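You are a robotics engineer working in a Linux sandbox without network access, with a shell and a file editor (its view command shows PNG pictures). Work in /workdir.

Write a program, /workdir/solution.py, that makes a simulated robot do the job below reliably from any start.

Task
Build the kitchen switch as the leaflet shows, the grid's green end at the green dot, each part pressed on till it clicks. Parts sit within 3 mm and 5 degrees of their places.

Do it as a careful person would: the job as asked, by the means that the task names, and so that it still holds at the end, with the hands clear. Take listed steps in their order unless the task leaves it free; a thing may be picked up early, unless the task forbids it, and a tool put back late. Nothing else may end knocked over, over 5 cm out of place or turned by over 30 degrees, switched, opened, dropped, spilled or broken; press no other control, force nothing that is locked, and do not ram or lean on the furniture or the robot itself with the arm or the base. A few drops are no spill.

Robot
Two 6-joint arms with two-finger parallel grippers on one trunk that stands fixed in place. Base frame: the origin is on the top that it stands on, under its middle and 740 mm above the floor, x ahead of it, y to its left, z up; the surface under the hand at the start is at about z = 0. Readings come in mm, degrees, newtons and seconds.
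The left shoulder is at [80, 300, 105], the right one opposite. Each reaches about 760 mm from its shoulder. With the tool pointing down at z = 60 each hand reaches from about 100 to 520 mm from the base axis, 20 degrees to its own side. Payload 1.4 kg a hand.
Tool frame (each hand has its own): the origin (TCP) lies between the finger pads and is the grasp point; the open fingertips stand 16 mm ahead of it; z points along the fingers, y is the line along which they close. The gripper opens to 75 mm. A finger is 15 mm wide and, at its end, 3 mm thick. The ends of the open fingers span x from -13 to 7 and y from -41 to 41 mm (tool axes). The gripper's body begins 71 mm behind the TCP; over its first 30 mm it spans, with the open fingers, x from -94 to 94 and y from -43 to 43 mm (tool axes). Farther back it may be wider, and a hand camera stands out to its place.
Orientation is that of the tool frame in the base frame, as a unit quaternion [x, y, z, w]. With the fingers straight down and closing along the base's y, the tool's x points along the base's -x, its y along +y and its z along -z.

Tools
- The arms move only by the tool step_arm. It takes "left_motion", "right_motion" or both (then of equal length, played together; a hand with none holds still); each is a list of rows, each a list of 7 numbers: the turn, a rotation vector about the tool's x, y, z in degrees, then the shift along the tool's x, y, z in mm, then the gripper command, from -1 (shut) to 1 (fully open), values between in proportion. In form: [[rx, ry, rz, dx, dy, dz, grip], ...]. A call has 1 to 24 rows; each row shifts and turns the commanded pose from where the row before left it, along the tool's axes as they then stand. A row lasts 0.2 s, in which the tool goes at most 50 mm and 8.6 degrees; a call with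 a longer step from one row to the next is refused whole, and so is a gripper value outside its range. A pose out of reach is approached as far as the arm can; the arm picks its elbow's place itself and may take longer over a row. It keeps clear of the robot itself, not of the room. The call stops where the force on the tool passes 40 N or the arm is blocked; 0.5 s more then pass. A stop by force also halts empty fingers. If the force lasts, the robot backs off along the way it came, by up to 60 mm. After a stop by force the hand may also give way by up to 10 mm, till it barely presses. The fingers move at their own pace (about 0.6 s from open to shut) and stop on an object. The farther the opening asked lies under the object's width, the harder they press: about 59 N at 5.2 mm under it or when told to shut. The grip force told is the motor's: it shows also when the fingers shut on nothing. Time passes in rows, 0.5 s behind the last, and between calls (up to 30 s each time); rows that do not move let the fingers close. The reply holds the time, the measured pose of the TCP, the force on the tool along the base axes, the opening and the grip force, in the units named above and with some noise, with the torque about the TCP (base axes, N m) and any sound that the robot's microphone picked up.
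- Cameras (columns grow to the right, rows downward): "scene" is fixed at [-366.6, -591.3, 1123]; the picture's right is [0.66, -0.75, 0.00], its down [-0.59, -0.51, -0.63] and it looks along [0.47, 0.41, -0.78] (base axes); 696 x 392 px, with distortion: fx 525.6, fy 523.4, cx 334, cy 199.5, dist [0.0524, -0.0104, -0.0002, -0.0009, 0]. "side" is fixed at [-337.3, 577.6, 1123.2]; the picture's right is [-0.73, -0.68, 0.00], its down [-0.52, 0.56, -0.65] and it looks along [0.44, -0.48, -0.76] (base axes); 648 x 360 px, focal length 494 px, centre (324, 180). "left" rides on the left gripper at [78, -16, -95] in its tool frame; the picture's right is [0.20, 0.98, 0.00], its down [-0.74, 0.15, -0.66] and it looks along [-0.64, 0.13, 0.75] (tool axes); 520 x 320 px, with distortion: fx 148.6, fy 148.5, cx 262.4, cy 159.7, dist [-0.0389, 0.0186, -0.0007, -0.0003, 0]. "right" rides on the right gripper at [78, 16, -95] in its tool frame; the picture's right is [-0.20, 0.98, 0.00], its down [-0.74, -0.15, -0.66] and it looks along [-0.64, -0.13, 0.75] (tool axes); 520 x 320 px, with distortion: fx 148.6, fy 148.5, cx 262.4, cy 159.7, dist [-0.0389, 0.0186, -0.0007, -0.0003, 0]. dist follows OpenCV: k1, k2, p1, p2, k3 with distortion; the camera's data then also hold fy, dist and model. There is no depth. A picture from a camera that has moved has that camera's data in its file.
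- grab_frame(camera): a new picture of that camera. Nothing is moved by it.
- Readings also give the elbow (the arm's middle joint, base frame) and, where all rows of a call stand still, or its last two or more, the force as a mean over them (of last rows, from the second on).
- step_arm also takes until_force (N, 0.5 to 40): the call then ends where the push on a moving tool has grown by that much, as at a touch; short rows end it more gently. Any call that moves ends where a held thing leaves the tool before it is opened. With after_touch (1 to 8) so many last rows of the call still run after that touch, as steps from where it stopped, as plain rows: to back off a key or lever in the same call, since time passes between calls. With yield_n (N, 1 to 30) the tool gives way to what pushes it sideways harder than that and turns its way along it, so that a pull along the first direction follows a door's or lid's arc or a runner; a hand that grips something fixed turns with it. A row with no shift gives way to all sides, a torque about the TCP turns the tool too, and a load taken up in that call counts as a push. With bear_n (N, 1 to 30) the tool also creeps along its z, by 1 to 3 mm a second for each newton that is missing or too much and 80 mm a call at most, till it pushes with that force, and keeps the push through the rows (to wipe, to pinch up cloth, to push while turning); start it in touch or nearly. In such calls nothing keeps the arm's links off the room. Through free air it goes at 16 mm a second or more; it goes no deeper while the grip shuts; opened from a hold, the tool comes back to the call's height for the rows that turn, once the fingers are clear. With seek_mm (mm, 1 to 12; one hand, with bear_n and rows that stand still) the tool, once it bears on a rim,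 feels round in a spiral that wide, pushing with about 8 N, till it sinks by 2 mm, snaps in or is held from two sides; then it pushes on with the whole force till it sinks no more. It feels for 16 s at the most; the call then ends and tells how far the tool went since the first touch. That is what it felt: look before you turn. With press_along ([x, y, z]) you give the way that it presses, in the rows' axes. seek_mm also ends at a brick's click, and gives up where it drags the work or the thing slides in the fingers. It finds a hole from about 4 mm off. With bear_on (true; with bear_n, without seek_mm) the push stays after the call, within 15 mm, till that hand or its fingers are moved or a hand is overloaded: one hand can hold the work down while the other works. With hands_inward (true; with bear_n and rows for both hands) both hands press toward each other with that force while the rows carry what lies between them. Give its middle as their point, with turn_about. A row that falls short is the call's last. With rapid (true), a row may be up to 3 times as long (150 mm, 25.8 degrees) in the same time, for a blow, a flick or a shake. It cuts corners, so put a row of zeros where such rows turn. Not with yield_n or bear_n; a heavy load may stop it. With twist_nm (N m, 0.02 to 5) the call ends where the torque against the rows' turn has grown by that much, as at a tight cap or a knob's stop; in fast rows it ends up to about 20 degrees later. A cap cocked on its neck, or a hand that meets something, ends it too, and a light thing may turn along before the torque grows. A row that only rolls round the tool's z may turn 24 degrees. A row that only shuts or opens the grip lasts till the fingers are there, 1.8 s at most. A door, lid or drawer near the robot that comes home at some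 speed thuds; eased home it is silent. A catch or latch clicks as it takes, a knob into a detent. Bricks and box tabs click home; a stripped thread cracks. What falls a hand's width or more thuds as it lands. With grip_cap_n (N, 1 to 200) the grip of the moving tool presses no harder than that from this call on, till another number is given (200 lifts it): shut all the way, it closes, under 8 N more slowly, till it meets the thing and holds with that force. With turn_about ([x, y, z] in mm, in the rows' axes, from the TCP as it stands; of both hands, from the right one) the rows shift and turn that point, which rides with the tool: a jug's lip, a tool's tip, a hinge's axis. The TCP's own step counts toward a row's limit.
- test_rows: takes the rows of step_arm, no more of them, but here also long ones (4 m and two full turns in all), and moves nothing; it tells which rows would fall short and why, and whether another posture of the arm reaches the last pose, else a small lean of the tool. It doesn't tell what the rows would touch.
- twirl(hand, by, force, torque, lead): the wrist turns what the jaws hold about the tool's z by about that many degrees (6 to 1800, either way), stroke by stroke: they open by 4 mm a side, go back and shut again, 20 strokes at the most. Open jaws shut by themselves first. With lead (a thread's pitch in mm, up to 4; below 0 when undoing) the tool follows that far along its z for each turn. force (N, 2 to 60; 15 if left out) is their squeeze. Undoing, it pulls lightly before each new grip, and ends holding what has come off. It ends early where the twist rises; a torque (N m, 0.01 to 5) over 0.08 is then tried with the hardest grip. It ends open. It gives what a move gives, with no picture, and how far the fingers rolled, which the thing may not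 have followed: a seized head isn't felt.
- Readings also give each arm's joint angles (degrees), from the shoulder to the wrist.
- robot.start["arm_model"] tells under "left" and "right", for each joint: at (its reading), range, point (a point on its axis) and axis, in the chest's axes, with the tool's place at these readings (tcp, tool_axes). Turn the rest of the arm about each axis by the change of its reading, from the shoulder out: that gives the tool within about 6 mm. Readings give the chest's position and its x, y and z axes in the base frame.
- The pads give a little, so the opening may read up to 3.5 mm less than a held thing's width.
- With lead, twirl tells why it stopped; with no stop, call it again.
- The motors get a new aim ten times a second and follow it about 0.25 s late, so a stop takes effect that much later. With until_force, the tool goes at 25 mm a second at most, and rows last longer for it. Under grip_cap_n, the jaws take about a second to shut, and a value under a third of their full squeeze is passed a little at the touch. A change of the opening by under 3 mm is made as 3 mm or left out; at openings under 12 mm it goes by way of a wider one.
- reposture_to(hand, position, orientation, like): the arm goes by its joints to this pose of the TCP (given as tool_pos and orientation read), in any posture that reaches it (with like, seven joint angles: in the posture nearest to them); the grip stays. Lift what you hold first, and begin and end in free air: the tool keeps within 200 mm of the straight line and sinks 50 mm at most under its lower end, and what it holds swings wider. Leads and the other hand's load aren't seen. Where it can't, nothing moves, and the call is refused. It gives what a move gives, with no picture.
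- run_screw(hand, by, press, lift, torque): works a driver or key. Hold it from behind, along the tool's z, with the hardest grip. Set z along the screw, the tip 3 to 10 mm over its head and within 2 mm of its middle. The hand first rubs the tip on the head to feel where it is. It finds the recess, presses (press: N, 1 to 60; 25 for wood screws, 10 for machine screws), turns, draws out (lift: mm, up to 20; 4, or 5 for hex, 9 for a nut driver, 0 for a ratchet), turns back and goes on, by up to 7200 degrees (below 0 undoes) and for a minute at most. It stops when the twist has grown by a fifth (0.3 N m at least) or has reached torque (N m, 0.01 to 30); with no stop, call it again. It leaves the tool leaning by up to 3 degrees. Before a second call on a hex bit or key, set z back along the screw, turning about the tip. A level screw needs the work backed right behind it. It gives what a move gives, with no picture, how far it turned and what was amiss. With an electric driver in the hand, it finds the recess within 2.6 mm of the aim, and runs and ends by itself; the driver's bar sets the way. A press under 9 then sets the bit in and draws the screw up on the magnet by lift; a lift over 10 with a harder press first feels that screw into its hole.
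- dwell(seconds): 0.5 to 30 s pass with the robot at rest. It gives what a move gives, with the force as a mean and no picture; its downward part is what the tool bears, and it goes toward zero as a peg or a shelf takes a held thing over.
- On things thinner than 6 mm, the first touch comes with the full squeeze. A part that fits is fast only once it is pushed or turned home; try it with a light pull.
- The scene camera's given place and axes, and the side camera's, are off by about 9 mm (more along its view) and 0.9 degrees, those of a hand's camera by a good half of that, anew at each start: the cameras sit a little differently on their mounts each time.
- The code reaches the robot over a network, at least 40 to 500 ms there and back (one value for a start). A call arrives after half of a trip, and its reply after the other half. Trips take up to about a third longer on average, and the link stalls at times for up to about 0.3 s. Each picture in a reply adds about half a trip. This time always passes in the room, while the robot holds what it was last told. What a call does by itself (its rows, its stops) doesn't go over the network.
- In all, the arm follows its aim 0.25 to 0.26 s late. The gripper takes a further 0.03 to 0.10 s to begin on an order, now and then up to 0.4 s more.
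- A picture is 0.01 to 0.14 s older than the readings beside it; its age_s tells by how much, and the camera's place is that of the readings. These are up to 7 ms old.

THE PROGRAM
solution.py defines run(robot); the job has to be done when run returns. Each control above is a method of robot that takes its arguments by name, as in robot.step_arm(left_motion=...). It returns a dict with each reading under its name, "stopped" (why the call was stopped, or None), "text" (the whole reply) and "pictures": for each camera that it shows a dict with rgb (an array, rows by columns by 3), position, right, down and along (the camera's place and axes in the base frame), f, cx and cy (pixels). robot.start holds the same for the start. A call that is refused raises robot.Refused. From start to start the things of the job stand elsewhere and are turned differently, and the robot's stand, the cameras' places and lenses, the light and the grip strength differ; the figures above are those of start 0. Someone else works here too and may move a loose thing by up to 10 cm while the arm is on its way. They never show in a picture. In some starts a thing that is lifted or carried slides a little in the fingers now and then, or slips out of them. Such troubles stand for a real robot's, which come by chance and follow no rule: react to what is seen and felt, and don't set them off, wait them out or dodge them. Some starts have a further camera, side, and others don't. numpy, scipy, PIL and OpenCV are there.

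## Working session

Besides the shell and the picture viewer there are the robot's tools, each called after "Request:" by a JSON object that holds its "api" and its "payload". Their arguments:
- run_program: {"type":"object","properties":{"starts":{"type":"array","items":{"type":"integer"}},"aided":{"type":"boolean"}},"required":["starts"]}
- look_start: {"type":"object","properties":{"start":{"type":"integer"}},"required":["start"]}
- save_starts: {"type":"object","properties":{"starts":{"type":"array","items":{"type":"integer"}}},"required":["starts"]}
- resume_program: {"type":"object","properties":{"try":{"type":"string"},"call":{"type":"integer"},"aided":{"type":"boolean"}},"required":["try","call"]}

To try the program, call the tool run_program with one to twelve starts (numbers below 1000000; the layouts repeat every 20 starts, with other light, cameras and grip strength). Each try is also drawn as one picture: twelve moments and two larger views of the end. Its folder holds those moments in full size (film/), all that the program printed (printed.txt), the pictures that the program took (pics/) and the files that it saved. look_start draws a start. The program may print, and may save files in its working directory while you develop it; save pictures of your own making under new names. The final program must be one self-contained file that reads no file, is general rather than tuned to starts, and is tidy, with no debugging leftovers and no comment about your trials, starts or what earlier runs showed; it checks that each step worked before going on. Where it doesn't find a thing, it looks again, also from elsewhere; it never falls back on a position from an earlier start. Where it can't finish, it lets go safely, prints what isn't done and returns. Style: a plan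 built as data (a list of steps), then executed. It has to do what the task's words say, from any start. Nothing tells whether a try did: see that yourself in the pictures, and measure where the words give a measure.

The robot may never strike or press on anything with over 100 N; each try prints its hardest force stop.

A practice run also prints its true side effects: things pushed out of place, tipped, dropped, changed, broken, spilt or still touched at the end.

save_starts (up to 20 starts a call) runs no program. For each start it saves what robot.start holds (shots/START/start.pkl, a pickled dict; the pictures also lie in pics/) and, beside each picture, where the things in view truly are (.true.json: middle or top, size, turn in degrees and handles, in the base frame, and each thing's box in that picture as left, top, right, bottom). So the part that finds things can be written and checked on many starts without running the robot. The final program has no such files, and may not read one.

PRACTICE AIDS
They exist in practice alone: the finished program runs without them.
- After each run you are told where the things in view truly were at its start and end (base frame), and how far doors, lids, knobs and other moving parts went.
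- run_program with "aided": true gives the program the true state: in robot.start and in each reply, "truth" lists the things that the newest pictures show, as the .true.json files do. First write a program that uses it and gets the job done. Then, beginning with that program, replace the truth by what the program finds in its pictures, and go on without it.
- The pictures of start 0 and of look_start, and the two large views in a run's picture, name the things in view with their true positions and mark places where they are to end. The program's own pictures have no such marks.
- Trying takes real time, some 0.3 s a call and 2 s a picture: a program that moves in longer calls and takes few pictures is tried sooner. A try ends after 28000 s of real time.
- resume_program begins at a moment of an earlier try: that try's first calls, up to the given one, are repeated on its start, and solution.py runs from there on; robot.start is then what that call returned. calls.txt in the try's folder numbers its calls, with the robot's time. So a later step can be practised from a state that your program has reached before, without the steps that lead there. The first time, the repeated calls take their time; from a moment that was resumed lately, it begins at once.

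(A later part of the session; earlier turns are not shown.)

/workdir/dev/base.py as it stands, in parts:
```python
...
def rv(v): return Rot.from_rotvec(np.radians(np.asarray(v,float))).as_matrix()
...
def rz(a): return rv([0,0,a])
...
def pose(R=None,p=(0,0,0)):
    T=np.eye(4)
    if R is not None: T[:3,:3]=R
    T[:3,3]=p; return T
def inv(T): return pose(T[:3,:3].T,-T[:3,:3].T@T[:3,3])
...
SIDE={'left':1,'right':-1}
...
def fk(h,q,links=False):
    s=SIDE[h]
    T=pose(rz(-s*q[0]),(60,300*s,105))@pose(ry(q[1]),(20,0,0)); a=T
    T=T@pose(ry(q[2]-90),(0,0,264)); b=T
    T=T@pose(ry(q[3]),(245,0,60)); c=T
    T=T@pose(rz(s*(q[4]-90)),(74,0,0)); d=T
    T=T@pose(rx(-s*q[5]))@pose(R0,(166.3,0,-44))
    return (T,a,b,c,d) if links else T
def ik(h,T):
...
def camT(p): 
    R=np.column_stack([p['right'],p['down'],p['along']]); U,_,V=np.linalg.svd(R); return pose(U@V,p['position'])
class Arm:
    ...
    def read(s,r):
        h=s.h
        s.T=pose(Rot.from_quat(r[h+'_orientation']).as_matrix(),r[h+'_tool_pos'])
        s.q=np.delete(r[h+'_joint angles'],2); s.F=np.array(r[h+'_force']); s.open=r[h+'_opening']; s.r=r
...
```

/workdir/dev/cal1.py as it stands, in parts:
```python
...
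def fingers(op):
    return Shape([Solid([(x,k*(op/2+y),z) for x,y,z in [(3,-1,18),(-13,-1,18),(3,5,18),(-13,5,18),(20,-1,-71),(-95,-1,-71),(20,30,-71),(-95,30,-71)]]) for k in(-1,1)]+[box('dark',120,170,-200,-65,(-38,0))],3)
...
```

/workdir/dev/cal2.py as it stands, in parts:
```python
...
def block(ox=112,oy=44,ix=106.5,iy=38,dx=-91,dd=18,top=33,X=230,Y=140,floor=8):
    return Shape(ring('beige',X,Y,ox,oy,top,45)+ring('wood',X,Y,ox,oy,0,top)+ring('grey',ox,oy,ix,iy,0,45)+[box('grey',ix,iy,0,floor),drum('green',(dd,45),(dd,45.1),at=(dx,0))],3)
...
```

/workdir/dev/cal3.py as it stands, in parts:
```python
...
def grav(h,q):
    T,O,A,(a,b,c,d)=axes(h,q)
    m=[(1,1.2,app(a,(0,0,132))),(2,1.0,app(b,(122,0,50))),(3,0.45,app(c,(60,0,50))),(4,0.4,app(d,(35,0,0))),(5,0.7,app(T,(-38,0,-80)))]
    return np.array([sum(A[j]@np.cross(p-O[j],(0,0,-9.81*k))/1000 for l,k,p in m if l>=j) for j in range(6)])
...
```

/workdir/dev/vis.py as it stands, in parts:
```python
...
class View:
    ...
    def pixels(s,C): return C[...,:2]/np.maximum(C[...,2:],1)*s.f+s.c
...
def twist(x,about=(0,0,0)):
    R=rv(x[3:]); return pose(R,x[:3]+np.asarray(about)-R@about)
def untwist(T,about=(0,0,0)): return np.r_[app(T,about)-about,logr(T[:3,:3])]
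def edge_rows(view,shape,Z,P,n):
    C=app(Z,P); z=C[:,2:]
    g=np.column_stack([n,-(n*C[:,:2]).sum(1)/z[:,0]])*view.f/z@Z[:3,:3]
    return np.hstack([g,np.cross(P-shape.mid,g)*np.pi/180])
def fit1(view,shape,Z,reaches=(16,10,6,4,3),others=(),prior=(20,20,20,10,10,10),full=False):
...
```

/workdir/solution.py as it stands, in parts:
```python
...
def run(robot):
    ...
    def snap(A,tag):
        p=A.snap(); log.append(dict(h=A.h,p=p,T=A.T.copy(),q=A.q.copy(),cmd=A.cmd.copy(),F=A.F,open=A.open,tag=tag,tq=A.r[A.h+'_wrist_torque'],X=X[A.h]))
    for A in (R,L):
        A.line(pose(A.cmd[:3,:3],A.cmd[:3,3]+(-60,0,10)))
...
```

Request:
{"api": "run_program", "payload": {"starts": [0,8,12,17], "aided": true}}

```text
start 0: the program ran to its end; ended at 414 s after 201 calls; force stops 0; side effects: none; picture: runs/005_start0/film.png
truly, at the start (base frame, mm): switch mounting block middle [295.0, -37.0, 23.0], turned -43.0 degrees; switch grid middle [424.0, 296.0, 17.0], turned -108.0 degrees; dimmer module middle [266.0, -375.0, 21.0], turned 112.0 degrees; black switch module middle [319.0, -360.0, 20.0], turned -7.0 degrees; red switch module middle [227.0, -316.0, 20.0], turned -164.0 degrees; fuse module middle [436.0, -293.0, 20.0], turned -44.0 degrees; switch cover plate middle [263.0, 181.0, 16.0], turned -4.0 degrees; fuse carrier middle [418.0, -340.0, 16.0], turned -111.0 degrees; dimmer knob middle [397.0, -390.0, 12.0], turned -150.0 degrees; switch module board middle [330.0, -280.0, 13.0], turned -90.0 degrees; switch frame board middle [340.0, 233.0, 9.0], turned -87.0 degrees; switch leaflet middle [583.0, -17.0, 133.0], turned -91.0 degrees
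truly, at the end (base frame, mm): switch mounting block middle [295.0, -37.0, 23.0], turned -43.0 degrees; switch grid middle [424.0, 296.0, 17.0], turned -108.0 degrees; dimmer module middle [266.0, -375.0, 21.0], turned 112.0 degrees; black switch module middle [319.0, -360.0, 20.0], turned -7.0 degrees; red switch module middle [227.0, -316.0, 20.0], turned -164.0 degrees; fuse module middle [436.0, -293.0, 20.0], turned -44.0 degrees; switch cover plate middle [263.0, 181.0, 16.0], turned -4.0 degrees; fuse carrier middle [418.0, -340.0, 16.0], turned -111.0 degrees; dimmer knob middle [397.0, -390.0, 12.0], turned -150.0 degrees; switch module board middle [330.0, -280.0, 13.0], turned -90.0 degrees; switch frame board middle [340.0, 233.0, 9.0], turned -87.0 degrees; switch leaflet middle [583.0, -17.0, 133.0], turned -91.0 degrees
212.02256393432617

start 8: the program ran to its end; ended at 327 s after 177 calls; force stops 1, the hardest at 50 N; side effects: none; picture: runs/005_start8/film.png
truly, at the start (base frame, mm): switch mounting block middle [299.0, -16.0, 23.0], turned 171.0 degrees; switch grid middle [430.0, 181.0, 16.0], turned 100.0 degrees; dimmer module middle [339.0, -276.0, 21.0], turned 117.0 degrees; black switch module middle [271.0, -269.0, 20.0], turned 106.0 degrees; red switch module middle [397.0, -245.0, 20.0], turned -172.0 degrees; fuse module middle [429.0, -305.0, 20.0], turned 98.0 degrees; switch cover plate middle [258.0, 230.0, 16.0], turned -41.0 degrees; fuse carrier middle [335.0, -384.0, 11.0], turned -109.0 degrees; dimmer knob middle [222.0, -247.0, 17.0], turned -112.0 degrees; switch module board middle [329.0, -273.0, 13.0], turned -94.0 degrees; switch frame board middle [330.0, 226.0, 9.0], turned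 -97.0 degrees; switch leaflet middle [598.0, -40.0, 133.0], turned -88.0 degrees
truly, at the end (base frame, mm): switch mounting block middle [299.0, -16.0, 23.0], turned 171.0 degrees; switch grid middle [430.0, 181.0, 16.0], turned 100.0 degrees; dimmer module middle [339.0, -276.0, 21.0], turned 117.0 degrees; black switch module middle [271.0, -269.0, 20.0], turned 106.0 degrees; red switch module middle [397.0, -245.0, 20.0], turned -172.0 degrees; fuse module middle [429.0, -305.0, 20.0], turned 98.0 degrees; switch cover plate middle [258.0, 230.0, 16.0], turned -41.0 degrees; fuse carrier middle [335.0, -384.0, 11.0], turned -109.0 degrees; dimmer knob middle [222.0, -247.0, 17.0], turned -112.0 degrees; switch module board middle [329.0, -273.0, 13.0], turned -94.0 degrees; switch frame board middle [330.0, 226.0, 9.0], turned -97.0 degrees; switch leaflet middle [598.0, -40.0, 133.0], turned -88.0 degrees
STOP stopped in row 6 (right hand): the force on the tool passed its limit at 50 N (the readings are from after the stop); the commanded pose is now the measured one
176.1993579864502

start 12: the program ran to its end; ended at 353 s after 198 calls; force stops 0; side effects: none; picture: runs/005_start12/film.png
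truly, at the start (base frame, mm): switch mounting block middle [258.0, 59.0, 23.0], turned -79.0 degrees; switch grid middle [381.0, 284.0, 18.0], turned 79.0 degrees; dimmer module middle [334.0, -195.0, 21.0], turned -156.0 degrees; black switch module middle [425.0, -175.0, 20.0], turned -88.0 degrees; red switch module middle [308.0, -124.0, 20.0], turned 169.0 degrees; fuse module middle [249.0, -175.0, 20.0], turned 43.0 degrees; switch cover plate middle [237.0, 378.0, 16.0], turned 84.0 degrees; fuse carrier middle [379.0, -111.0, 16.0], turned 170.0 degrees; dimmer knob middle [320.0, -298.0, 10.0], turned 45.0 degrees; switch frame board middle [320.0, 331.0, 9.0], turned -92.0 degrees; switch module board middle [330.0, -180.0, 13.0], turned -90.0 degrees; switch leaflet middle [600.0, 99.0, 133.0], turned -88.0 degrees
truly, at the end (base frame, mm): switch mounting block middle [258.0, 59.0, 23.0], turned -79.0 degrees; switch grid middle [381.0, 284.0, 18.0], turned 79.0 degrees; dimmer module middle [334.0, -195.0, 21.0], turned -156.0 degrees; black switch module middle [425.0, -175.0, 20.0], turned -88.0 degrees; red switch module middle [358.0, -91.0, 20.0], turned 139.0 degrees; fuse module middle [249.0, -175.0, 20.0], turned 43.0 degrees; switch cover plate middle [237.0, 378.0, 16.0], turned 84.0 degrees; fuse carrier middle [384.0, -113.0, 16.0], turned 158.0 degrees; dimmer knob middle [320.0, -298.0, 10.0], turned 45.0 degrees; switch frame board middle [320.0, 331.0, 9.0], turned -92.0 degrees; switch module board middle [330.0, -180.0, 13.0], turned -90.0 degrees
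192.3878517150879

start 17: the program ran to its end; ended at 431 s after 205 calls; force stops 0; side effects: none; picture: runs/005_start17/film.png
truly, at the start (base frame, mm): switch mounting block middle [246.0, -31.0, 23.0], turned 164.0 degrees; switch grid middle [387.0, 178.0, 17.0], turned -48.0 degrees; dimmer module middle [316.0, -301.0, 21.0], turned 16.0 degrees; black switch module middle [255.0, -334.0, 29.0], turned -88.0 degrees; red switch module middle [316.0, -240.0, 20.0], turned -48.0 degrees; fuse module middle [417.0, -236.0, 20.0], turned -91.0 degrees; switch cover plate middle [221.0, 216.0, 16.0], turned 123.0 degrees; fuse carrier middle [339.0, -365.0, 16.0], turned -135.0 degrees; dimmer knob middle [242.0, -272.0, 17.0], turned -140.0 degrees; switch module board middle [313.0, -272.0, 13.0], turned -88.0 degrees; switch frame board middle [311.0, 223.0, 9.0], turned -89.0 degrees; switch leaflet middle [581.0, -57.0, 133.0], turned -86.0 degrees
truly, at the end (base frame, mm): switch mounting block middle [246.0, -31.0, 23.0], turned 164.0 degrees; switch grid middle [387.0, 178.0, 17.0], turned -48.0 degrees; dimmer module middle [316.0, -301.0, 21.0], turned 16.0 degrees; black switch module middle [255.0, -334.0, 29.0], turned -88.0 degrees; red switch module middle [316.0, -240.0, 20.0], turned -48.0 degrees; fuse module middle [417.0, -236.0, 20.0], turned -91.0 degrees; switch cover plate middle [221.0, 216.0, 16.0], turned 123.0 degrees; fuse carrier middle [339.0, -365.0, 16.0], turned -135.0 degrees; dimmer knob middle [242.0, -272.0, 17.0], turned -140.0 degrees; switch module board middle [313.0, -272.0, 13.0], turned -88.0 degrees; switch frame board middle [311.0, 223.0, 9.0], turned -89.0 degrees; switch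 leaflet middle [581.0, -57.0, 133.0], turned -86.0 degrees
223.14455103874207
```

```bash
cd /workdir; cat > dev/cal6.py <<'E'
import sys,pickle;sys.path[:0]=['dev','v']
from vis import *
from cal3 import grav,axes
from cal1 import fingers
from cal2 import block
from scipy.optimize import least_squares
B=block(112.3,45.4,106.4,39.4,-92,15,31.5,230,139.6,8)
L=B.lines; k=(L[0][:,2]>44.9)&~((abs(L[0][:,0])<53.5)&(abs(L[0][:,1])<20)); B.lines=tuple(a[k] for a in L)
mid=B.mid
def load(s):
    log,tr=pickle.load(open(f'runs/005_start{s}/log.pkl','rb')); prev={}
    for e in log:
        h=e['h']; e['q']=q=ik(h,camT(e['p'])@inv(e['X'])); e['g']=grav(h,q); e['qc']=ik(h,e['cmd'])
        d=q-prev.get(h,(q,0))[0]; e['sg']=np.where(abs(d)>0.3,np.sign(d),prev.get(h,(q,0))[1]); prev[h]=(q,e['sg']); e['dq']=d
    return log,tr
def tool(x,d): return twist(x[36:42],(60,300*SIDE[d['h']],65))@fk(d['h'],d['q']+x[:6]+x[6:12]*d['g']+x[12:18]*np.tanh(d['g']/.05)*[0,0,0,0,1,1]+x[18:24]*d['sg'])
def cam(x,d): return tool(x,d)@twist(x[24:30],d['X'][:3,3])@d['X']
if __name__=='__main__':
 out={}
 for s in (0,8,12,17):
  log,tr=load(s); b=tr['switch mounting block']; TB=pose(rz(b['yaw']),(*b['centre'][:2],0))
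  for h in SIDE:
   D=[e for e in log if e['h']==h and e['tag']=='cal']
   for e in D:
    v=View(e['p']); oth=[(fingers(e['open']),inv(v.T)@e['T'])]; Z0=inv(v.T)@TB
    e['Z'],e['sc']=max((fit1(v,B,pose(rv([a,c,0]))@Z0,(30,24,16,10,6,4,3),oth) for a,c in[(0,0),(3,3),(-3,3),(3,-3),(-3,-3)]),key=lambda r:r[1])
   pred=lambda x,d:inv(cam(x,d))@TB@twist(x[30:36])
   def r(x,show=False,base=1e-3):
    o=np.array([untwist(inv(d['Z'])@pred(x,d),mid) for d in D if d['sc']>.55])
    return o if show else np.r_[(o/[.4,.4,.4,.2,.2,.2]).ravel(),x[:6]/3,x[6:12]/.6,x[12:24]/.3,x[24:27]/6,x[27:30]/.6,x[30:36]/[.3,.3,.1,.02,.02,.3],x[36:42]/base/[3,3,3,1,1,1]]
   x=least_squares(r,np.zeros(42),loss='soft_l1').x
   for it in range(2):
    for e in D:
     v=View(e['p']); oth=[(fingers(e['open']),inv(v.T)@e['T'])]
     e['Z'],e['sc']=max([fit1(v,B,Z,(8,6,4,3,3),oth) for Z in (e['Z'],pred(x,e))],key=lambda r:r[1])
    x=least_squares(r,x,loss='soft_l1').x
   o=r(x,True); print(s,h,len(o),'rms',np.sqrt((o**2).mean(0)),'drift',np.median([np.linalg.norm((camT(e['p'])@inv(e['X']))[:3,3]-e['T'][:3,3]) for e in D]).round(2))
   print('   off',x[:6],'k',x[6:12],'bg',x[16:18],'bd',x[18:24],'cam',x[24:30])
   x2=least_squares(r,x,loss='soft_l1',kwargs=dict(base=1)).x; o=r(x2,True); print('   with base',np.sqrt((o**2).mean(0)),x2[36:],'cam',x2[24:30])
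   A=np.array([e['q']-e['qc'] for e in log if e['h']==h]); G=np.array([e['g'] for e in log if e['h']==h]); S=np.array([e['sg'] for e in log if e['h']==h])
   c=[np.linalg.lstsq(np.c_[np.ones(len(A)),G[:,j],S[:,j]],A[:,j],rcond=1e-6) for j in range(6)]
   print('   servo c',np.array([k[0][0] for k in c]),'g',np.array([k[0][1] for k in c]),'b',np.array([k[0][2] for k in c]),'res',np.array([np.std(A[:,j]-np.c_[np.ones(len(A)),G[:,j],S[:,j]]@c[j][0]) for j in range(6)]))
   out[s,h]=(x,TB@twist(x[30:36]),[(e['Z'],e['sc']) for e in D])
 pickle.dump(out,open('dev/cal6.pkl','wb'))
E
time python3 dev/cal6.py
```

```text
0 left 20 rms [0.34 0.37 0.56 0.2  0.26 0.1 ] drift 2.72
   off [-0.8   0.2  -1.27  0.8  -0.53  0.76] k [ 0.    0.    0.2   0.37  0.11 -0.03] bg [ 0.12 -0.17] bd [-0.12 -0.08 -0.01 -0.02  0.01 -0.09] cam [ 2.29 -3.36  8.05 -0.12  0.49  0.03]
   with base [0.22 0.4  0.38 0.1  0.13 0.11] [ 5.95  0.95 -1.02  0.4  -0.61  0.01] cam [ 2.77 -2.45  7.15 -0.01  0.36 -0.01]
   servo c [-0.12 -0.01  8.53 -2.19 -0.04 -0.04] g [ 0.   -0.04 -1.27  2.57  0.98 19.57] b [-0.34 -1.11 -0.65 -0.01 -0.71 -0.75] res [0.31 0.55 1.4  1.36 0.33 0.27]
0 right 20 rms [1.15 0.5  0.79 0.2  0.27 0.12] drift 0.51
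   off [ 2.74 -1.91  2.83 -3.1   4.3   2.38] k [-0.    0.13 -0.19  0.36  0.17  0.  ] bg [0.12 0.  ] bd [-0.12 -0.11 -0.09 -0.03  0.   -0.03] cam [ 1.98 -3.01  4.53  0.14  0.43  0.14]
   with base [1.11 0.38 0.38 0.14 0.18 0.11] [-8.79  2.37  0.95 -0.96 -0.3   0.12] cam [ 1.72 -3.75  5.87  0.06  0.61  0.16]
   servo c [-0.14  0.18  0.18 -0.   -0.04 -0.1 ] g [ 0.   -0.01  0.    0.08  0.62  2.64] b [-0.27 -0.94 -1.01 -0.9  -0.82 -0.56] res [0.19 0.56 0.34 0.39 0.18 0.19]
8 left 19 rms [0.61 0.33 0.69 0.33 0.24 0.1 ] drift 1.52
   off [-1.84  0.58 -0.5   2.64 -2.19 -0.88] k [-0.    0.02 -0.    0.45  0.05 -0.01] bg [ 0.14 -0.05] bd [-0.19 -0.03  0.05 -0.05 -0.1  -0.04] cam [-6.39  1.84  7.57  0.93  0.1   0.01]
   with base [0.66 0.21 0.24 0.12 0.1  0.04] [ 4.91  1.34 -0.81  0.76 -0.79  0.13] cam [-6.9   3.23  5.85  1.03  0.2  -0.05]
   servo c [-0.19  1.06 -1.89  0.51 -0.25 -0.11] g [ 0.   -0.11  0.34 -0.03  1.09 -3.85] b [-0.36 -0.97 -0.87 -0.91 -0.63 -0.63] res [0.26 0.55 0.67 0.24 0.28 0.22]
8 right 20 rms [0.75 0.42 0.47 0.19 0.28 0.12] drift 0.75
   off [-0.12 -0.56  1.42 -1.15 -0.68  0.99] k [ 0.    0.07 -0.08  0.16  0.12  0.  ] bg [0.08 0.  ] bd [-0.19 -0.09 -0.1  -0.07 -0.13 -0.09] cam [-2.46  1.91  3.48 -0.34  0.7  -0.01]
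   with base [0.66 0.36 0.27 0.13 0.19 0.09] [-0.43 -2.94 -1.27 -0.54 -1.09  0.  ] cam [-2.59  1.23  4.63 -0.39  0.8   0.02]
   servo c [  8.89 -13.14 124.71   0.     1.51  -6.93] g [   0.      1.77  -21.55   -0.45  -27.53 -658.54] b [-3.86 -4.63  3.81 -0.68 -3.41 -6.81] res [20.93  4.8   9.2   2.52  8.08 18.47]
12 left 20 rms [0.99 0.45 0.38 0.31 0.27 0.09] drift 1.62
   off [-1.41 -0.75  1.16 -0.86 -3.31 -2.47] k [ 0.    0.09  0.02  0.23  0.26 -0.01] bg [ 0.06 -0.04] bd [-0.17 -0.07 -0.03 -0.07 -0.09  0.01] cam [-4.36  1.94 -3.42  0.11 -0.07  0.05]
   with base [0.96 0.28 0.3  0.17 0.15 0.11] [-2.01  0.93 -0.38 -0.03 -1.33  0.15] cam [-3.92  2.84 -1.39  0.22 -0.07  0.02]
   servo c [-0.78 -9.86 35.22 -0.54 -3.28 -9.87] g [  0.     1.57  -6.07   1.07 -10.41 348.82] b [-0.02 -1.8   0.69 -0.53 -3.24 -3.52] res [ 4.74  4.96  3.93  1.63  9.69 27.53]
12 right 18 rms [0.48 0.83 0.6  0.26 0.29 0.18] drift 0.54
   off [-1.94 -0.42 -0.47  0.41 -2.92 -2.25] k [0.   0.07 0.27 0.   0.11 0.01] bg [0.06 0.04] bd [-0.13 -0.2  -0.17 -0.04 -0.01 -0.16] cam [ 0.33  0.07 -0.23 -0.33  0.26 -0.07]
   with base [0.57 0.51 0.29 0.18 0.16 0.15] [ 4.82 -4.27 -0.36 -0.11 -1.   -0.12] cam [ 0.38 -1.1   0.54 -0.39  0.33 -0.03]
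   servo c [-0.15  0.34  7.01 -1.07 -0.12 -0.17] g [ 0.   -0.03 -1.   -0.47  0.76  6.56] b [-0.24 -1.1  -0.37 -0.68 -0.75 -0.66] res [0.25 0.44 1.32 1.58 0.24 0.21]
17 left 20 rms [0.76 0.33 0.54 0.28 0.33 0.09] drift 1.05
   off [ 2.16 -1.01  0.67 -2.34  2.61  0.09] k [-0.    0.09  0.02  0.22  0.44 -0.01] bg [ 0.06 -0.05] bd [-0.13 -0.06 -0.04 -0.02 -0.06 -0.09] cam [ 1.79 -2.7  -6.28  0.37  0.    0.04]
   with base [0.69 0.28 0.28 0.14 0.13 0.08] [-5.92 -1.55 -0.96 -0.19 -1.69 -0.12] cam [ 1.71 -1.38 -5.36  0.49  0.15 -0.01]
   servo c [ 0.33 14.04 -1.34  0.87 -1.36 -1.48] g [  0.    -1.82   0.28  -1.96   0.41 -49.6 ] b [-1.94  0.88 -1.47 -0.74 -1.54 -4.36] res [ 6.95  3.24  2.47  1.86  4.01 16.57]
17 right 20 rms [0.72 1.03 0.68 0.32 0.34 0.26] drift 0.45
   off [ 0.05  0.77 -0.29  0.94  2.24 -1.8 ] k [ 0.   -0.05 -0.01  0.33 -0.16 -0.04] bg [ 0.07 -0.29] bd [-0.31 -0.06 -0.    0.   -0.1  -0.06] cam [-8.85  1.63 13.09 -0.69  0.   -0.11]
   with base [0.72 0.65 0.68 0.3  0.32 0.22] [ 4.97  4.58 -1.05 -0.01 -0.75  0.01] cam [-9.28  1.15 11.58 -0.7   0.03 -0.09]
   servo c [-2.81  2.78 -5.92  2.16 -1.47  2.99] g [ 0.   -0.14  0.8  -1.06 -2.05 13.49] b [ 0.04 -1.06 -1.26 -0.69 -0.9  -0.91] res [4.62 3.08 2.76 2.77 2.71 5.01]
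real	1m21.238s
user	1m55.666s
sys	0m0.489s
```

```bash
cd /workdir; cat > dev/t3.py <<'E'
import sys,pickle;sys.path[:0]=['dev','v']
from cal6 import *
np.set_printoptions(precision=1)
for s,h,sl in ((0,'left',slice(0,14)),(17,'right',slice(10,44,2)),(12,'left',slice(14,40,2))):
  log,tr=load(s)
  for e in [e for e in log if e['h']==h][sl]:
    print(s,e['tag'][:8],'q',e['q'].round(),'q-qc',e['q']-e['qc'],'drift',untwist(inv(e['T'])@camT(e['p'])@inv(e['X']))[:3],'err',untwist(inv(e['cmd'])@e['T']))
E
python3 dev/t3.py; sed -n 1,3p runs/005_start17/calls.txt
```

```text
0 cal q [ 81.  13. 103.  45. 126. -84.] q-qc [-0.1 -1.1 -0.1  0.9 -1.1  1.1] drift [-1.3 -3.8 -1.1] err [ 3.2  2.2 -3.5 -0.1 -1.1 -1.5]
0 cal q [ 75.  10. 108.  40. 119. -82.] q-qc [ 0.7  1.  -0.3  1.   1.1 -0.3] drift [-1.1 -3.9 -1.2] err [-2.   1.   2.7  0.9  0.9  1.5]
0 cal q [ 44.  20.  72.  80.  69. -88.] q-qc [ 0.6 -1.8  2.2 -1.1  1.3  0.9] drift [-0.2 -3.3 -0.3] err [-0.2 -1.9 -0.9 -0.4  1.  -0.2]
0 cal q [ 23.  -6. 126.  43.  52.  76.] q-qc [-0.   1.3 -1.   0.9  1.  -1.4] drift [-1.4  0.2 -1.2] err [-2.8  0.1  3.2 -1.1 -0.7  0.6]
0 cal q [53. 19. 72. 78. 99. 45.] q-qc [-0.4 -1.1  1.2 -0.6 -0.7  0.7] drift [ 0.8 -0.2 -0.5] err [ 0.   1.5 -1.1  0.7  0.1 -1.2]
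0 cal q [ 44.  15.  85.  67.  71. -95.] q-qc [0.3 0.5 0.6 0.3 0.8 0.9] drift [-0.2 -4.1 -0.3] err [ 2.4 -1.7  6.   1.3  0.4 -1.2]
0 cal q [ 75.  13.  93.  55. 121.  19.] q-qc [-0.3  1.5 -1.1  1.2 -1.2 -0.6] drift [ 1.1 -1.6 -1.1] err [ 1.8 -0.9  5.1  0.5  1.8  1. ]
0 cal q [ 62.  -3. 120.  24.  94. -30.] q-qc [ 0.6  0.7 -0.5  1.   0.9  1. ] drift [ 0.6 -3.  -1.2] err [ 1.  -0.5  2.6  0.1  1.1 -0.7]
0 cal q [ 53.  14.  84.  65.  84. -73.] q-qc [ 0.3 -1.8  2.1 -0.9  0.7  0.9] drift [-0.2 -4.  -0.4] err [ 1.1 -1.2 -2.6 -0.8  0.4 -0.7]
0 cal q [38. 45. 52. 83. 68. 19.] q-qc [ 0.4 -1.5  1.2 -0.6  1.1 -0.8] drift [ 0.3 -0.2 -0.4] err [ 2.3  0.2 -3.1 -0.7 -0.9  1.3]
0 cal q [ 64.  16.  91.  54.  99. -28.] q-qc [-0.2  1.1 -0.3  0.9 -1.   1.2] drift [ 0.6 -3.  -0.6] err [ 2.2 -2.1  5.9  1.6  0.9 -1.4]
0 cal q [49. 12. 97. 49. 95. 32.] q-qc [ 0.5  1.4 -1.   1.1  0.8 -0.7] drift [ 0.9 -0.6 -0.6] err [ 1.3  0.8  4.6 -1.3  0.9  1.2]
0 cal q [ 44.  15.  92.  56.  63. -43.] q-qc [ 0.5 -1.5  1.8 -0.6  1.1  1. ] drift [ 0.9 -2.4 -0.4] err [ 2.5 -2.4 -0.7 -0.9  0.6 -0.6]
0 cal q [ 57.  17.  87.  56.  83. -47.] q-qc [-0.3 -2.1  2.5  0.2 -0.6  1. ] drift [ 0.8 -3.1 -0.6] err [ 6.1 -6.1 -4.1  0.7 -0.2 -1.5]
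17 cal q [52. 10. 85. 82. 92. 66.] q-qc [ 0.4  0.8  1.7 -0.9  0.8  0.9] drift [ 0.2 -0.1  0.4] err [ 1.1 -1.4 11.6  1.7 -0.   0.4]
17 cal q [ 75. -14. 115.  55. 107. -23.] q-qc [-0.3  0.8 -0.7  0.8 -0.7 -0.4] drift [-0.4  0.6  0. ] err [ 0.5  0.1  0.8 -0.9  0.5 -0.5]
17 cal q [34. 13. 95. 76. 75. 69.] q-qc [-0.5 -0.8  1.1 -0.7 -0.8 -0.8] drift [-0.  -0.3  0.3] err [ 0.  -1.6 -1.1 -1.   0.6 -0.5]
17 cal q [ 70.   8.  95.  67.  99. -50.] q-qc [-0.3 -1.1  1.3 -0.8 -0.6  1. ] drift [-0.7  0.4  0.3] err [ 2.6  2.7 -0.1  0.  -0.9  1.4]
17 cal q [ 64. -10. 109.  67. 102. 102.] q-qc [-0.8 -0.9  1.3 -1.  -1.2 -1. ] drift [-0.  -0.   0.1] err [-0.9 -2.7  1.3 -0.2  1.  -0.1]
17 open q [56. 21. 88. 71. 91.  1.] q-qc [ 0.5 -1.1  1.1 -0.7  0.7  0.7] drift [-0.3  0.6  0.6] err [ 2.3  1.  -2.1  0.6 -0.9  0.2]
17 open q [56. 21. 87. 71. 91.  1.] q-qc [ 0.5 -1.   0.8 -0.4  0.7  0.7] drift [-0.2  0.4  0.3] err [ 1.8  0.8 -2.2  0.6 -0.7  0.2]
17 open q [56. 21. 87. 71. 91.  1.] q-qc [ 0.4 -0.9  0.8 -0.5  0.7  0.5] drift [-0.2  0.3  0.3] err [ 1.4  0.4 -2.2  0.6 -0.9  0.1]
17 dimmer m q [-13. -12. 128.  42.  84.  12.] q-qc [ 0.3  1.2 -1.1  1.1  0.5 -1.1] drift [ 0.  -0.3 -0. ] err [ 0.1 -0.7  0.7  0.7  1.2 -1.2]
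17 dimmer m q [ -9. -24. 135.  36.  94.  24.] q-qc [-0.6  0.6 -1.1  1.3 -0.8 -0.7] drift [-0.1 -0.4 -0.3] err [-0.6 -0.3 -1.2  0.   1.  -0.3]
17 black sw q [-19.   2. 116.  75. 108.  76.] q-qc [-0.   1.1 -0.8 -0.9  0.5 -1.2] drift [-0.3 -0.5  0.4] err [-2.6  6.5  0.5 -0.3 -0.7 -1.1]
17 red swit q [ 14.   9. 105.  69.  77. -81.] q-qc [-13.    6.9  -8.6   3.5  -7.9   6.8] drift [-0.4  0.5  0.6] err [ 41.7 -13.   -7.5  -0.5  -8.3  19.9]
17 red swit q [ -3. -17. 133.  51.  99.  81.] q-qc [-6.3  6.7 -4.4  6.6 -3.3 13.3] drift [-0.2 -0.4  0. ] err [-10.7  -6.8   8.6   9.3   3.8  17.4]
17 fuse mod q [ -3.  27.  88.  52.  72. -27.] q-qc [-12.3   7.8  -5.6   3.1  -4.1   8.9] drift [0.1 0.3 0.3] err [ 47.3 -55.9   6.1  -1.7   1.2  21.7]
17 fuse car q [ -8.   1. 119.  44. 106.   2.] q-qc [-9.5  7.8 -6.4  9.9 -3.3 12.3] drift [-0.2 -0.1 -0.1] err [ 32.1 -19.7  16.8  -0.8  13.5  17. ]
17 fuse car q [-17.   8. 111.  72. 113.  91.] q-qc [-10.3   5.4  -1.9   7.7  -7.2   8.8] drift [ 0.  -0.8  0.8] err [ -8.2 -28.6  26.4  14.    8.9  12.8]
17 dimmer k q [ -9.  -6. 122.  58.  85.  17.] q-qc [-8.1  6.7 -4.6  5.1 -3.7 12.2] drift [ 0.1 -0.3  0.3] err [ -2.4 -11.4   1.2  -1.1   7.   20.6]
12 cal q [ 74.   9.  93.  72. 111. -38.] q-qc [-1.   1.6 -1.2  0.7 -1.1 -1.5] drift [0.5 2.3 0.2] err [-1.1 -0.1  5.   1.8  0.5  0.9]
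12 cal q [ 31. -14. 118.  57.  71.  20.] q-qc [ 0.1  1.3 -1.2  1.1  1.1  0.4] drift [-0.3  0.8  0.4] err [-1.7  0.9 -0.2 -1.3  0.6 -0.7]
12 cal q [ 77.  -8. 115.  60. 128.  29.] q-qc [-0.7  0.2  1.3 -0.6 -1.1 -0. ] drift [0.  0.9 0.4] err [ 6.6 -2.3  5.1  0.3  1.4 -0. ]
12 open q [51. 18. 92. 69. 91. -1.] q-qc [ 0.2 -0.8  0.6 -0.6  0.8 -0.9] drift [-0.4  1.3 -0.2] err [ 0.4  0.9 -1.2 -0.8 -0.9  1.1]
12 open q [51. 18. 92. 70. 91. -1.] q-qc [ 0.  -0.6  0.4 -0.4  0.7 -0.8] drift [-0.6  1.6 -0.2] err [ 0.2  1.  -1.3 -0.7 -0.7  0.8]
12 open q [51. 18. 92. 70. 91. -1.] q-qc [ 0.  -0.6  0.3 -0.4  0.7 -0.7] drift [-0.5  1.8 -0.1] err [-0.1  0.7 -1.5 -0.8 -0.8  0.7]
12 switch g q [  7.  -2. 117.  52. 112.  71.] q-qc [-0.2  1.3 -0.8  0.8 -1.2 -0.4] drift [ 1.9  0.  -0.2] err [ 1.8 -0.2  2.4 -0.8  1.5  0.7]
12 switch g q [  8.   4. 114.  40. 106.  10.] q-qc [-0.5  1.2 -0.7  0.9 -1.1 -0.8] drift [ 0.5 -0.1 -0.2] err [ 2.1 -0.2  3.7  0.6  1.5  0.8]
12 switch g q [ 14.  10. 102.  51. 109.   0.] q-qc [-0.3 -0.9  1.1 -0.6 -1.   0.6] drift [-0.1  0.2 -0.3] err [ 2.4 -1.4 -0.2  0.9 -0.3 -1.1]
12 switch c q [-33. -28. 137.  64.  76. -33.] q-qc [ -10.8   -0.5    1.6    2.8  -35.4 -101.8] drift [0.4 0.3 0.2] err [25.7 32.2 -5.5 33.9 16.1 87.9]
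12 switch c q [-18.  -7. 126.  67.  89. -17.] q-qc [ 16.1 -15.5  17.4  -8.  -13.1 -67.7] drift [-0.1 -0.1 -0.2] err [71.  22.4 15.1 13.4 -4.5 82.6]
1 1.1 s step_arm
2 2.2 s step_arm
3 5.8 s step_arm
```

```bash
cd /workdir; cp solution.py dev/collect1.py; python3 - <<'E'
s=open('solution.py').read()
s=s.replace("        p=A.snap(); log","        return\n        p=A.snap(); log")
s=s.replace("    log=[]\n","""    log=[]
    class W:
        def __getattr__(s,k): return getattr(robot,k)
        def step_arm(s,**kw):
            r=robot.step_arm(**kw)
            for l in r['text'].split('\\n'):
                if not any(k in l for k in('t: ','tool_pos','orientation:','force:','torque:','opening:','joint angles','elbow:','joints allow')) or len(l)>90: print(r['t'],l,[r.get(h+'_joint angles') for h in SIDE])
            return r
    R.robot=L.robot=W()
""")
open('solution.py','w').write(s)
s=open('dev/cal6.py').read()
s=s.replace("e['q']=q=ik(h,camT(e['p'])@inv(e['X']))","e['q']=q=(e['q']+ik(h,e['T']))/2")
s=s.replace("   A=np.array","   '''A=np.array").replace("for j in range(6)]))\n   out","for j in range(6)]))'''\n   out")
open('dev/cal6.py','w').write(s)
E
python3 dev/cal6.py > /tmp/cal6.txt 2>&1 &
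```

```text
(no output)
```

Request:
{"api": "run_program", "payload": {"starts": [17], "aided": true}}

```text
start 17: the program ran to its end; ended at 403 s after 125 calls; force stops 0; side effects: none; picture: runs/006_start17/film.png
truly, at the start (base frame, mm): switch mounting block middle [246.0, -31.0, 23.0], turned 164.0 degrees; switch grid middle [387.0, 178.0, 17.0], turned -48.0 degrees; dimmer module middle [316.0, -301.0, 21.0], turned 16.0 degrees; black switch module middle [255.0, -334.0, 29.0], turned -88.0 degrees; red switch module middle [316.0, -240.0, 20.0], turned -48.0 degrees; fuse module middle [417.0, -236.0, 20.0], turned -91.0 degrees; switch cover plate middle [221.0, 216.0, 16.0], turned 123.0 degrees; fuse carrier middle [339.0, -365.0, 16.0], turned -135.0 degrees; dimmer knob middle [242.0, -272.0, 17.0], turned -140.0 degrees; switch module board middle [313.0, -272.0, 13.0], turned -88.0 degrees; switch frame board middle [311.0, 223.0, 9.0], turned -89.0 degrees; switch leaflet middle [581.0, -57.0, 133.0], turned -86.0 degrees
truly, at the end (base frame, mm): switch mounting block middle [246.0, -31.0, 23.0], turned 164.0 degrees; switch grid middle [387.0, 178.0, 17.0], turned -48.0 degrees; dimmer module middle [316.0, -301.0, 21.0], turned 16.0 degrees; black switch module middle [255.0, -334.0, 29.0], turned -88.0 degrees; red switch module middle [316.0, -240.0, 20.0], turned -48.0 degrees; fuse module middle [417.0, -236.0, 20.0], turned -91.0 degrees; switch cover plate middle [221.0, 216.0, 16.0], turned 123.0 degrees; fuse carrier middle [339.0, -365.0, 16.0], turned -135.0 degrees; dimmer knob middle [242.0, -272.0, 17.0], turned -140.0 degrees; switch module board middle [313.0, -272.0, 13.0],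 turned -88.0 degrees; switch frame board middle [311.0, 223.0, 9.0], turned -89.0 degrees; switch leaflet middle [581.0, -57.0, 133.0], turned -86.0 degrees
n: [0.1, -0.1, 105.0] [[23.8, 5.5, 0.0, 118.2, 86.8, 98.7, 86.7], [-17.2, 15.4, 0.0, 90.1, 81.7, 84.4, 1.8]]
382.4 chest axes: [[1.0, 0.0, 0.0], [0.0, 1.0, 0.0], [0.0, 0.0, 1.0]] [[23.8, 5.5, 0.0, 118.2, 86.8, 98.7, 86.7], [-17.2, 15.4, 0.0, 90.1, 81.7, 84.4, 1.8]]
383.8 chest position: [0.1, -0.1, 105.0] [[23.9, 5.8, 0.0, 118.1, 87.0, 98.8, 87.1], [-17.2, 15.4, 0.0, 90.1, 81.7, 84.4, 1.8]]
383.8 chest axes: [[1.0, 0.0, 0.0], [0.0, 1.0, 0.0], [0.0, 0.0, 1.0]] [[23.9, 5.8, 0.0, 118.1, 87.0, 98.8, 87.1], [-17.2, 15.4, 0.0, 90.1, 81.7, 84.4, 1.8]]
389.4 chest position: [0.1, -0.1, 105.0] [[38.3, -12.8, 0.0, 125.5, 72.8, 82.5, -8.5], [-17.2, 15.5, 0.0, 90.1, 81.7, 84.4, 1.8]]
389.4 chest axes: [[1.0, 0.0, 0.0], [0.0, 1.0, 0.0], [0.0, 0.0, 1.0]] [[38.3, -12.8, 0.0, 125.5, 72.8, 82.5, -8.5], [-17.2, 15.5, 0.0, 90.1, 81.7, 84.4, 1.8]]
393.5 chest position: [0.1, -0.1, 105.0] [[45.5, -23.0, 0.0, 131.0, 63.4, 74.2, -55.4], [-17.2, 15.5, 0.0, 90.1, 81.7, 84.4, 1.8]]
393.5 chest axes: [[1.0, 0.0, 0.0], [0.0, 1.0, 0.0], [0.0, 0.0, 1.0]] [[45.5, -23.0, 0.0, 131.0, 63.4, 74.2, -55.4], [-17.2, 15.5, 0.0, 90.1, 81.7, 84.4, 1.8]]
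397.1 left hand out of reach, approached as far as the arm can: row 13 (row 13: the arm would meet the robot's body; short by 4.0 mm and 5.0 degrees) [[38.4, -25.8, 0.0, 133.7, 64.1, 74.8, -29.7], [-17.2, 15.5, 0.0, 90.1, 81.7, 84.4, 1.7]]
397.1 chest position: [0.1, -0.1, 105.0] [[38.4, -25.8, 0.0, 133.7, 64.1, 74.8, -29.7], [-17.2, 15.5, 0.0, 90.1, 81.7, 84.4, 1.7]]
397.1 chest axes: [[1.0, 0.0, 0.0], [0.0, 1.0, 0.0], [0.0, 0.0, 1.0]] [[38.4, -25.8, 0.0, 133.7, 64.1, 74.8, -29.7], [-17.2, 15.5, 0.0, 90.1, 81.7, 84.4, 1.7]]
398.1 left hand out of reach, approached as far as the arm can: row 1 (row 1: the arm would meet the robot's body; short by 1.0 mm and 7.0 degrees) [[38.5, -25.8, 0.0, 133.7, 64.1, 74.9, -29.2], [-17.2, 15.5, 0.0, 90.1, 81.7, 84.4, 1.7]]
398.1 chest position: [0.1, -0.1, 105.0] [[38.5, -25.8, 0.0, 133.7, 64.1, 74.9, -29.2], [-17.2, 15.5, 0.0, 90.1, 81.7, 84.4, 1.7]]
398.1 chest axes: [[1.0, 0.0, 0.0], [0.0, 1.0, 0.0], [0.0, 0.0, 1.0]] [[38.5, -25.8, 0.0, 133.7, 64.1, 74.9, -29.2], [-17.2, 15.5, 0.0, 90.1, 81.7, 84.4, 1.7]]
402.6 chest position: [0.1, -0.1, 105.0] [[96.6, -3.5, 0.0, 108.9, 71.6, 102.5, -41.1], [-17.2, 15.5, 0.0, 90.1, 81.7, 84.4, 1.7]]
402.6 chest axes: [[1.0, 0.0, 0.0], [0.0, 1.0, 0.0], [0.0, 0.0, 1.0]] [[96.6, -3.5, 0.0, 108.9, 71.6, 102.5, -41.1], [-17.2, 15.5, 0.0, 90.1, 81.7, 84.4, 1.7]]
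180.2142095565796
```

```bash
cat /tmp/cal6.txt
```

```text
0 left 20 rms [0.49 0.35 0.44 0.21 0.27 0.1 ] drift 2.72
   off [-0.83 -0.13 -1.51  0.73 -0.5   0.48] k [-0.    0.02  0.31  0.25  0.22 -0.02] bg [ 0.14 -0.12] bd [-0.11  0.02  0.1   0.07  0.02 -0.06] cam [ 1.39 -5.34  6.74 -0.07  0.5   0.06]
   with base [0.34 0.4  0.29 0.11 0.13 0.11] [ 4.4   2.   -2.18  0.4  -0.71  0.03] cam [ 1.89 -4.17  6.08  0.09  0.38  0.03]
0 right 20 rms [1.19 0.46 0.65 0.23 0.29 0.12] drift 0.51
   off [ 2.61 -2.1   2.8  -3.31  4.28  2.49] k [ 0.    0.14 -0.13  0.28  0.12 -0.  ] bg [ 0.11 -0.02] bd [-0.12 -0.1  -0.07 -0.    0.01 -0.03] cam [ 2.27 -2.4   3.52  0.2   0.51  0.13]
   with base [1.15 0.36 0.35 0.15 0.19 0.11] [-8.12  1.84  1.03 -0.92 -0.34  0.12] cam [ 1.93 -3.18  5.08  0.1   0.71  0.15]
8 left 19 rms [0.6  0.37 0.71 0.35 0.26 0.12] drift 1.52
   off [-2.08  0.63 -0.69  2.68 -2.16 -0.98] k [-0.    0.02  0.02  0.41  0.17 -0.01] bg [ 0.15 -0.03] bd [-0.19  0.01  0.08 -0.04 -0.08 -0.03] cam [-4.85  0.81  7.8   0.91  0.07  0.03]
   with base [0.61 0.21 0.29 0.13 0.11 0.06] [ 5.23  2.39 -1.15  0.9  -0.76  0.13] cam [-5.48  2.31  6.    1.03  0.21 -0.03]
8 right 20 rms [0.77 0.36 0.45 0.2  0.27 0.13] drift 0.75
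   off [-0.   -0.77  2.16 -1.44 -0.65  1.1 ] k [ 0.    0.08 -0.16  0.34 -0.08  0.01] bg [0.1  0.04] bd [-0.17 -0.08 -0.09 -0.04 -0.12 -0.06] cam [-3.08  1.86  3.36 -0.27  0.69 -0.  ]
   with base [0.64 0.33 0.25 0.14 0.17 0.1 ] [-0.76 -3.06 -0.84 -0.54 -1.06  0.01] cam [-3.12  1.04  4.52 -0.35  0.79  0.03]
12 left 20 rms [1.1  0.53 0.41 0.3  0.27 0.09] drift 1.62
   off [-1.39 -0.28  1.07 -0.89 -3.26 -2.57] k [ 0.    0.04 -0.01  0.25  0.11 -0.02] bg [ 0.09 -0.11] bd [-0.17 -0.06 -0.03 -0.08 -0.08  0.02] cam [-3.1   3.05 -3.4   0.12 -0.04  0.03]
   with base [1.02 0.35 0.36 0.17 0.15 0.1 ] [-0.81 -0.27 -0.74 -0.06 -1.3   0.14] cam [-2.8   4.07 -2.36  0.21 -0.04  0.  ]
12 right 18 rms [0.47 0.8  0.53 0.25 0.29 0.19] drift 0.54
   off [-1.88 -0.25 -0.35  0.39 -2.93 -2.3 ] k [0.   0.06 0.23 0.06 0.12 0.  ] bg [0.04 0.  ] bd [-0.13 -0.21 -0.15 -0.03 -0.03 -0.15] cam [ 0.17 -0.33 -0.34 -0.31  0.28 -0.07]
   with base [0.58 0.48 0.21 0.18 0.15 0.16] [ 4.4  -3.27 -1.21 -0.03 -1.   -0.12] cam [ 0.19 -1.54  0.14 -0.39  0.35 -0.03]
17 left 20 rms [0.73 0.31 0.61 0.28 0.33 0.1 ] drift 1.05
   off [ 2.04 -1.    0.19 -2.51  2.7   0.15] k [-0.    0.08  0.13  0.19  0.3  -0.02] bg [ 0.07 -0.08] bd [-0.14 -0.07 -0.03 -0.01 -0.08 -0.07] cam [ 3.14 -2.85 -6.62  0.32  0.06  0.04]
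   with base [0.7  0.3  0.25 0.15 0.12 0.09] [-4.3  -1.49 -1.36 -0.36 -1.77 -0.13] cam [ 3.12 -1.51 -5.67  0.44  0.18 -0.01]
17 right 20 rms [0.87 0.65 0.52 0.19 0.26 0.12] drift 0.45
   off [ 0.02  0.9  -1.11  1.03  2.19 -1.67] k [ 0.   -0.03  0.12  0.13 -0.2  -0.02] bg [ 0.05 -0.13] bd [-0.25 -0.06  0.02  0.02 -0.09 -0.03] cam [-8.69  1.75 12.4  -0.64  0.02 -0.11]
   with base [0.88 0.34 0.29 0.13 0.21 0.1 ] [ 5.58  4.07 -1.42 -0.17 -0.67  0.02] cam [-9.22  1.1   9.96 -0.67  0.06 -0.08]
```

```bash
cd /workdir; cat > dev/cal7.py <<'E'
import sys,pickle;sys.path[:0]=['dev','v']
from cal6 import *
out=pickle.load(open('dev/cal6.pkl','rb'))
np.set_printoptions(precision=2)
for s in (0,8,12,17):
  log,tr=load(s)
  for h in SIDE:
   D=[e for e in log if e['h']==h and e['tag']=='cal']; S=np.eye(10)*1e-3; b=np.zeros(10); RR=[]
   for e,(Z,sc) in zip(D,out[s,h][2]):
    if sc<.6: continue
    v=View(e['p']); oth=[(fingers(e['open']),inv(v.T)@e['T'])]
    Z,sc,d=fit1(v,B,Z,(6,5,4),oth,full=True); P,n,w=d['P'],d['n'],d['w']
    J=edge_rows(v,B,Z,P,n); uv=v.pixels(app(Z,P)); r=((d['m']-uv)*n).sum(1); a=(uv-v.c)
    out_x=abs(P[:,0])>114.9; out_y=abs(P[:,1])>69.7; rim=(abs(P[:,0])<57)&(abs(P[:,1])<23); dot=~(out_x|out_y|rim)
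    rx_=rim&(abs(P[:,0])>56); ry_=rim&~rx_
    K=np.c_[(a*n).sum(1)/100,n/1,(a*n).sum(1)*(a**2).sum(1)/v.f**2/100,J[:,1]*np.sign(P[:,1])*out_y/2,J[:,0]*np.sign(P[:,0])*rx_/2,J[:,1]*np.sign(P[:,1])*ry_/2,J[:,0]*dot,J[:,0]*rx_,J[:,2]*rim]
    Hi=np.linalg.inv(J.T@(J*w[:,None])+np.eye(6)*1e-3); JK=J.T@(K*w[:,None])
    S+=K.T@(K*w[:,None])-JK.T@Hi@JK; b+=K.T@(w*r)-JK.T@Hi@(J.T@(w*r)); RR.append(np.sqrt((w*r*r).sum()/w.sum()))
   print(s,h,'f% cx cy k1% Y ox oy dot rimx rimz',np.linalg.solve(S,b),'rms',np.mean(RR).round(2))
print(np.sqrt(np.diag(np.linalg.inv(S))))
E
python3 dev/cal7.py
```

```text
0 left f% cx cy k1% Y ox oy dot rimx rimz [ 0.36  0.13  1.06 -0.03  0.03  0.01  0.06  0.06 -0.03  0.19] rms 0.45
0 right f% cx cy k1% Y ox oy dot rimx rimz [-0.07  0.3   0.89  0.11  0.21 -0.45  0.15 -0.04 -0.14 -0.14] rms 0.41
8 left f% cx cy k1% Y ox oy dot rimx rimz [-0.04  0.5  -0.4  -0.01  0.7  -0.25  0.28  0.03 -0.2  -0.04] rms 0.4
8 right f% cx cy k1% Y ox oy dot rimx rimz [ 0.01 -0.24  0.16  0.01  0.6  -0.04  0.21 -0.07 -0.34 -0.13] rms 0.38
12 left f% cx cy k1% Y ox oy dot rimx rimz [ 0.16 -0.29  1.29 -0.03  0.32 -0.07  0.24  0.04  0.26  0.07] rms 0.45
12 right f% cx cy k1% Y ox oy dot rimx rimz [ 0.11 -0.01  0.96 -0.13  0.39 -0.07 -0.12 -0.12 -0.32 -0.  ] rms 0.51
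17 left f% cx cy k1% Y ox oy dot rimx rimz [-0.21  0.1  -0.23  0.03  0.59 -0.2   0.33 -0.07 -0.28 -0.09] rms 0.33
17 right f% cx cy k1% Y ox oy dot rimx rimz [-0.36  0.01 -1.9  -0.09  0.7  -0.38  0.18 -0.04 -0.17 -0.18] rms 0.46
[0.16 0.26 0.65 0.07 0.1  0.11 0.05 0.11 0.07 0.06]
```

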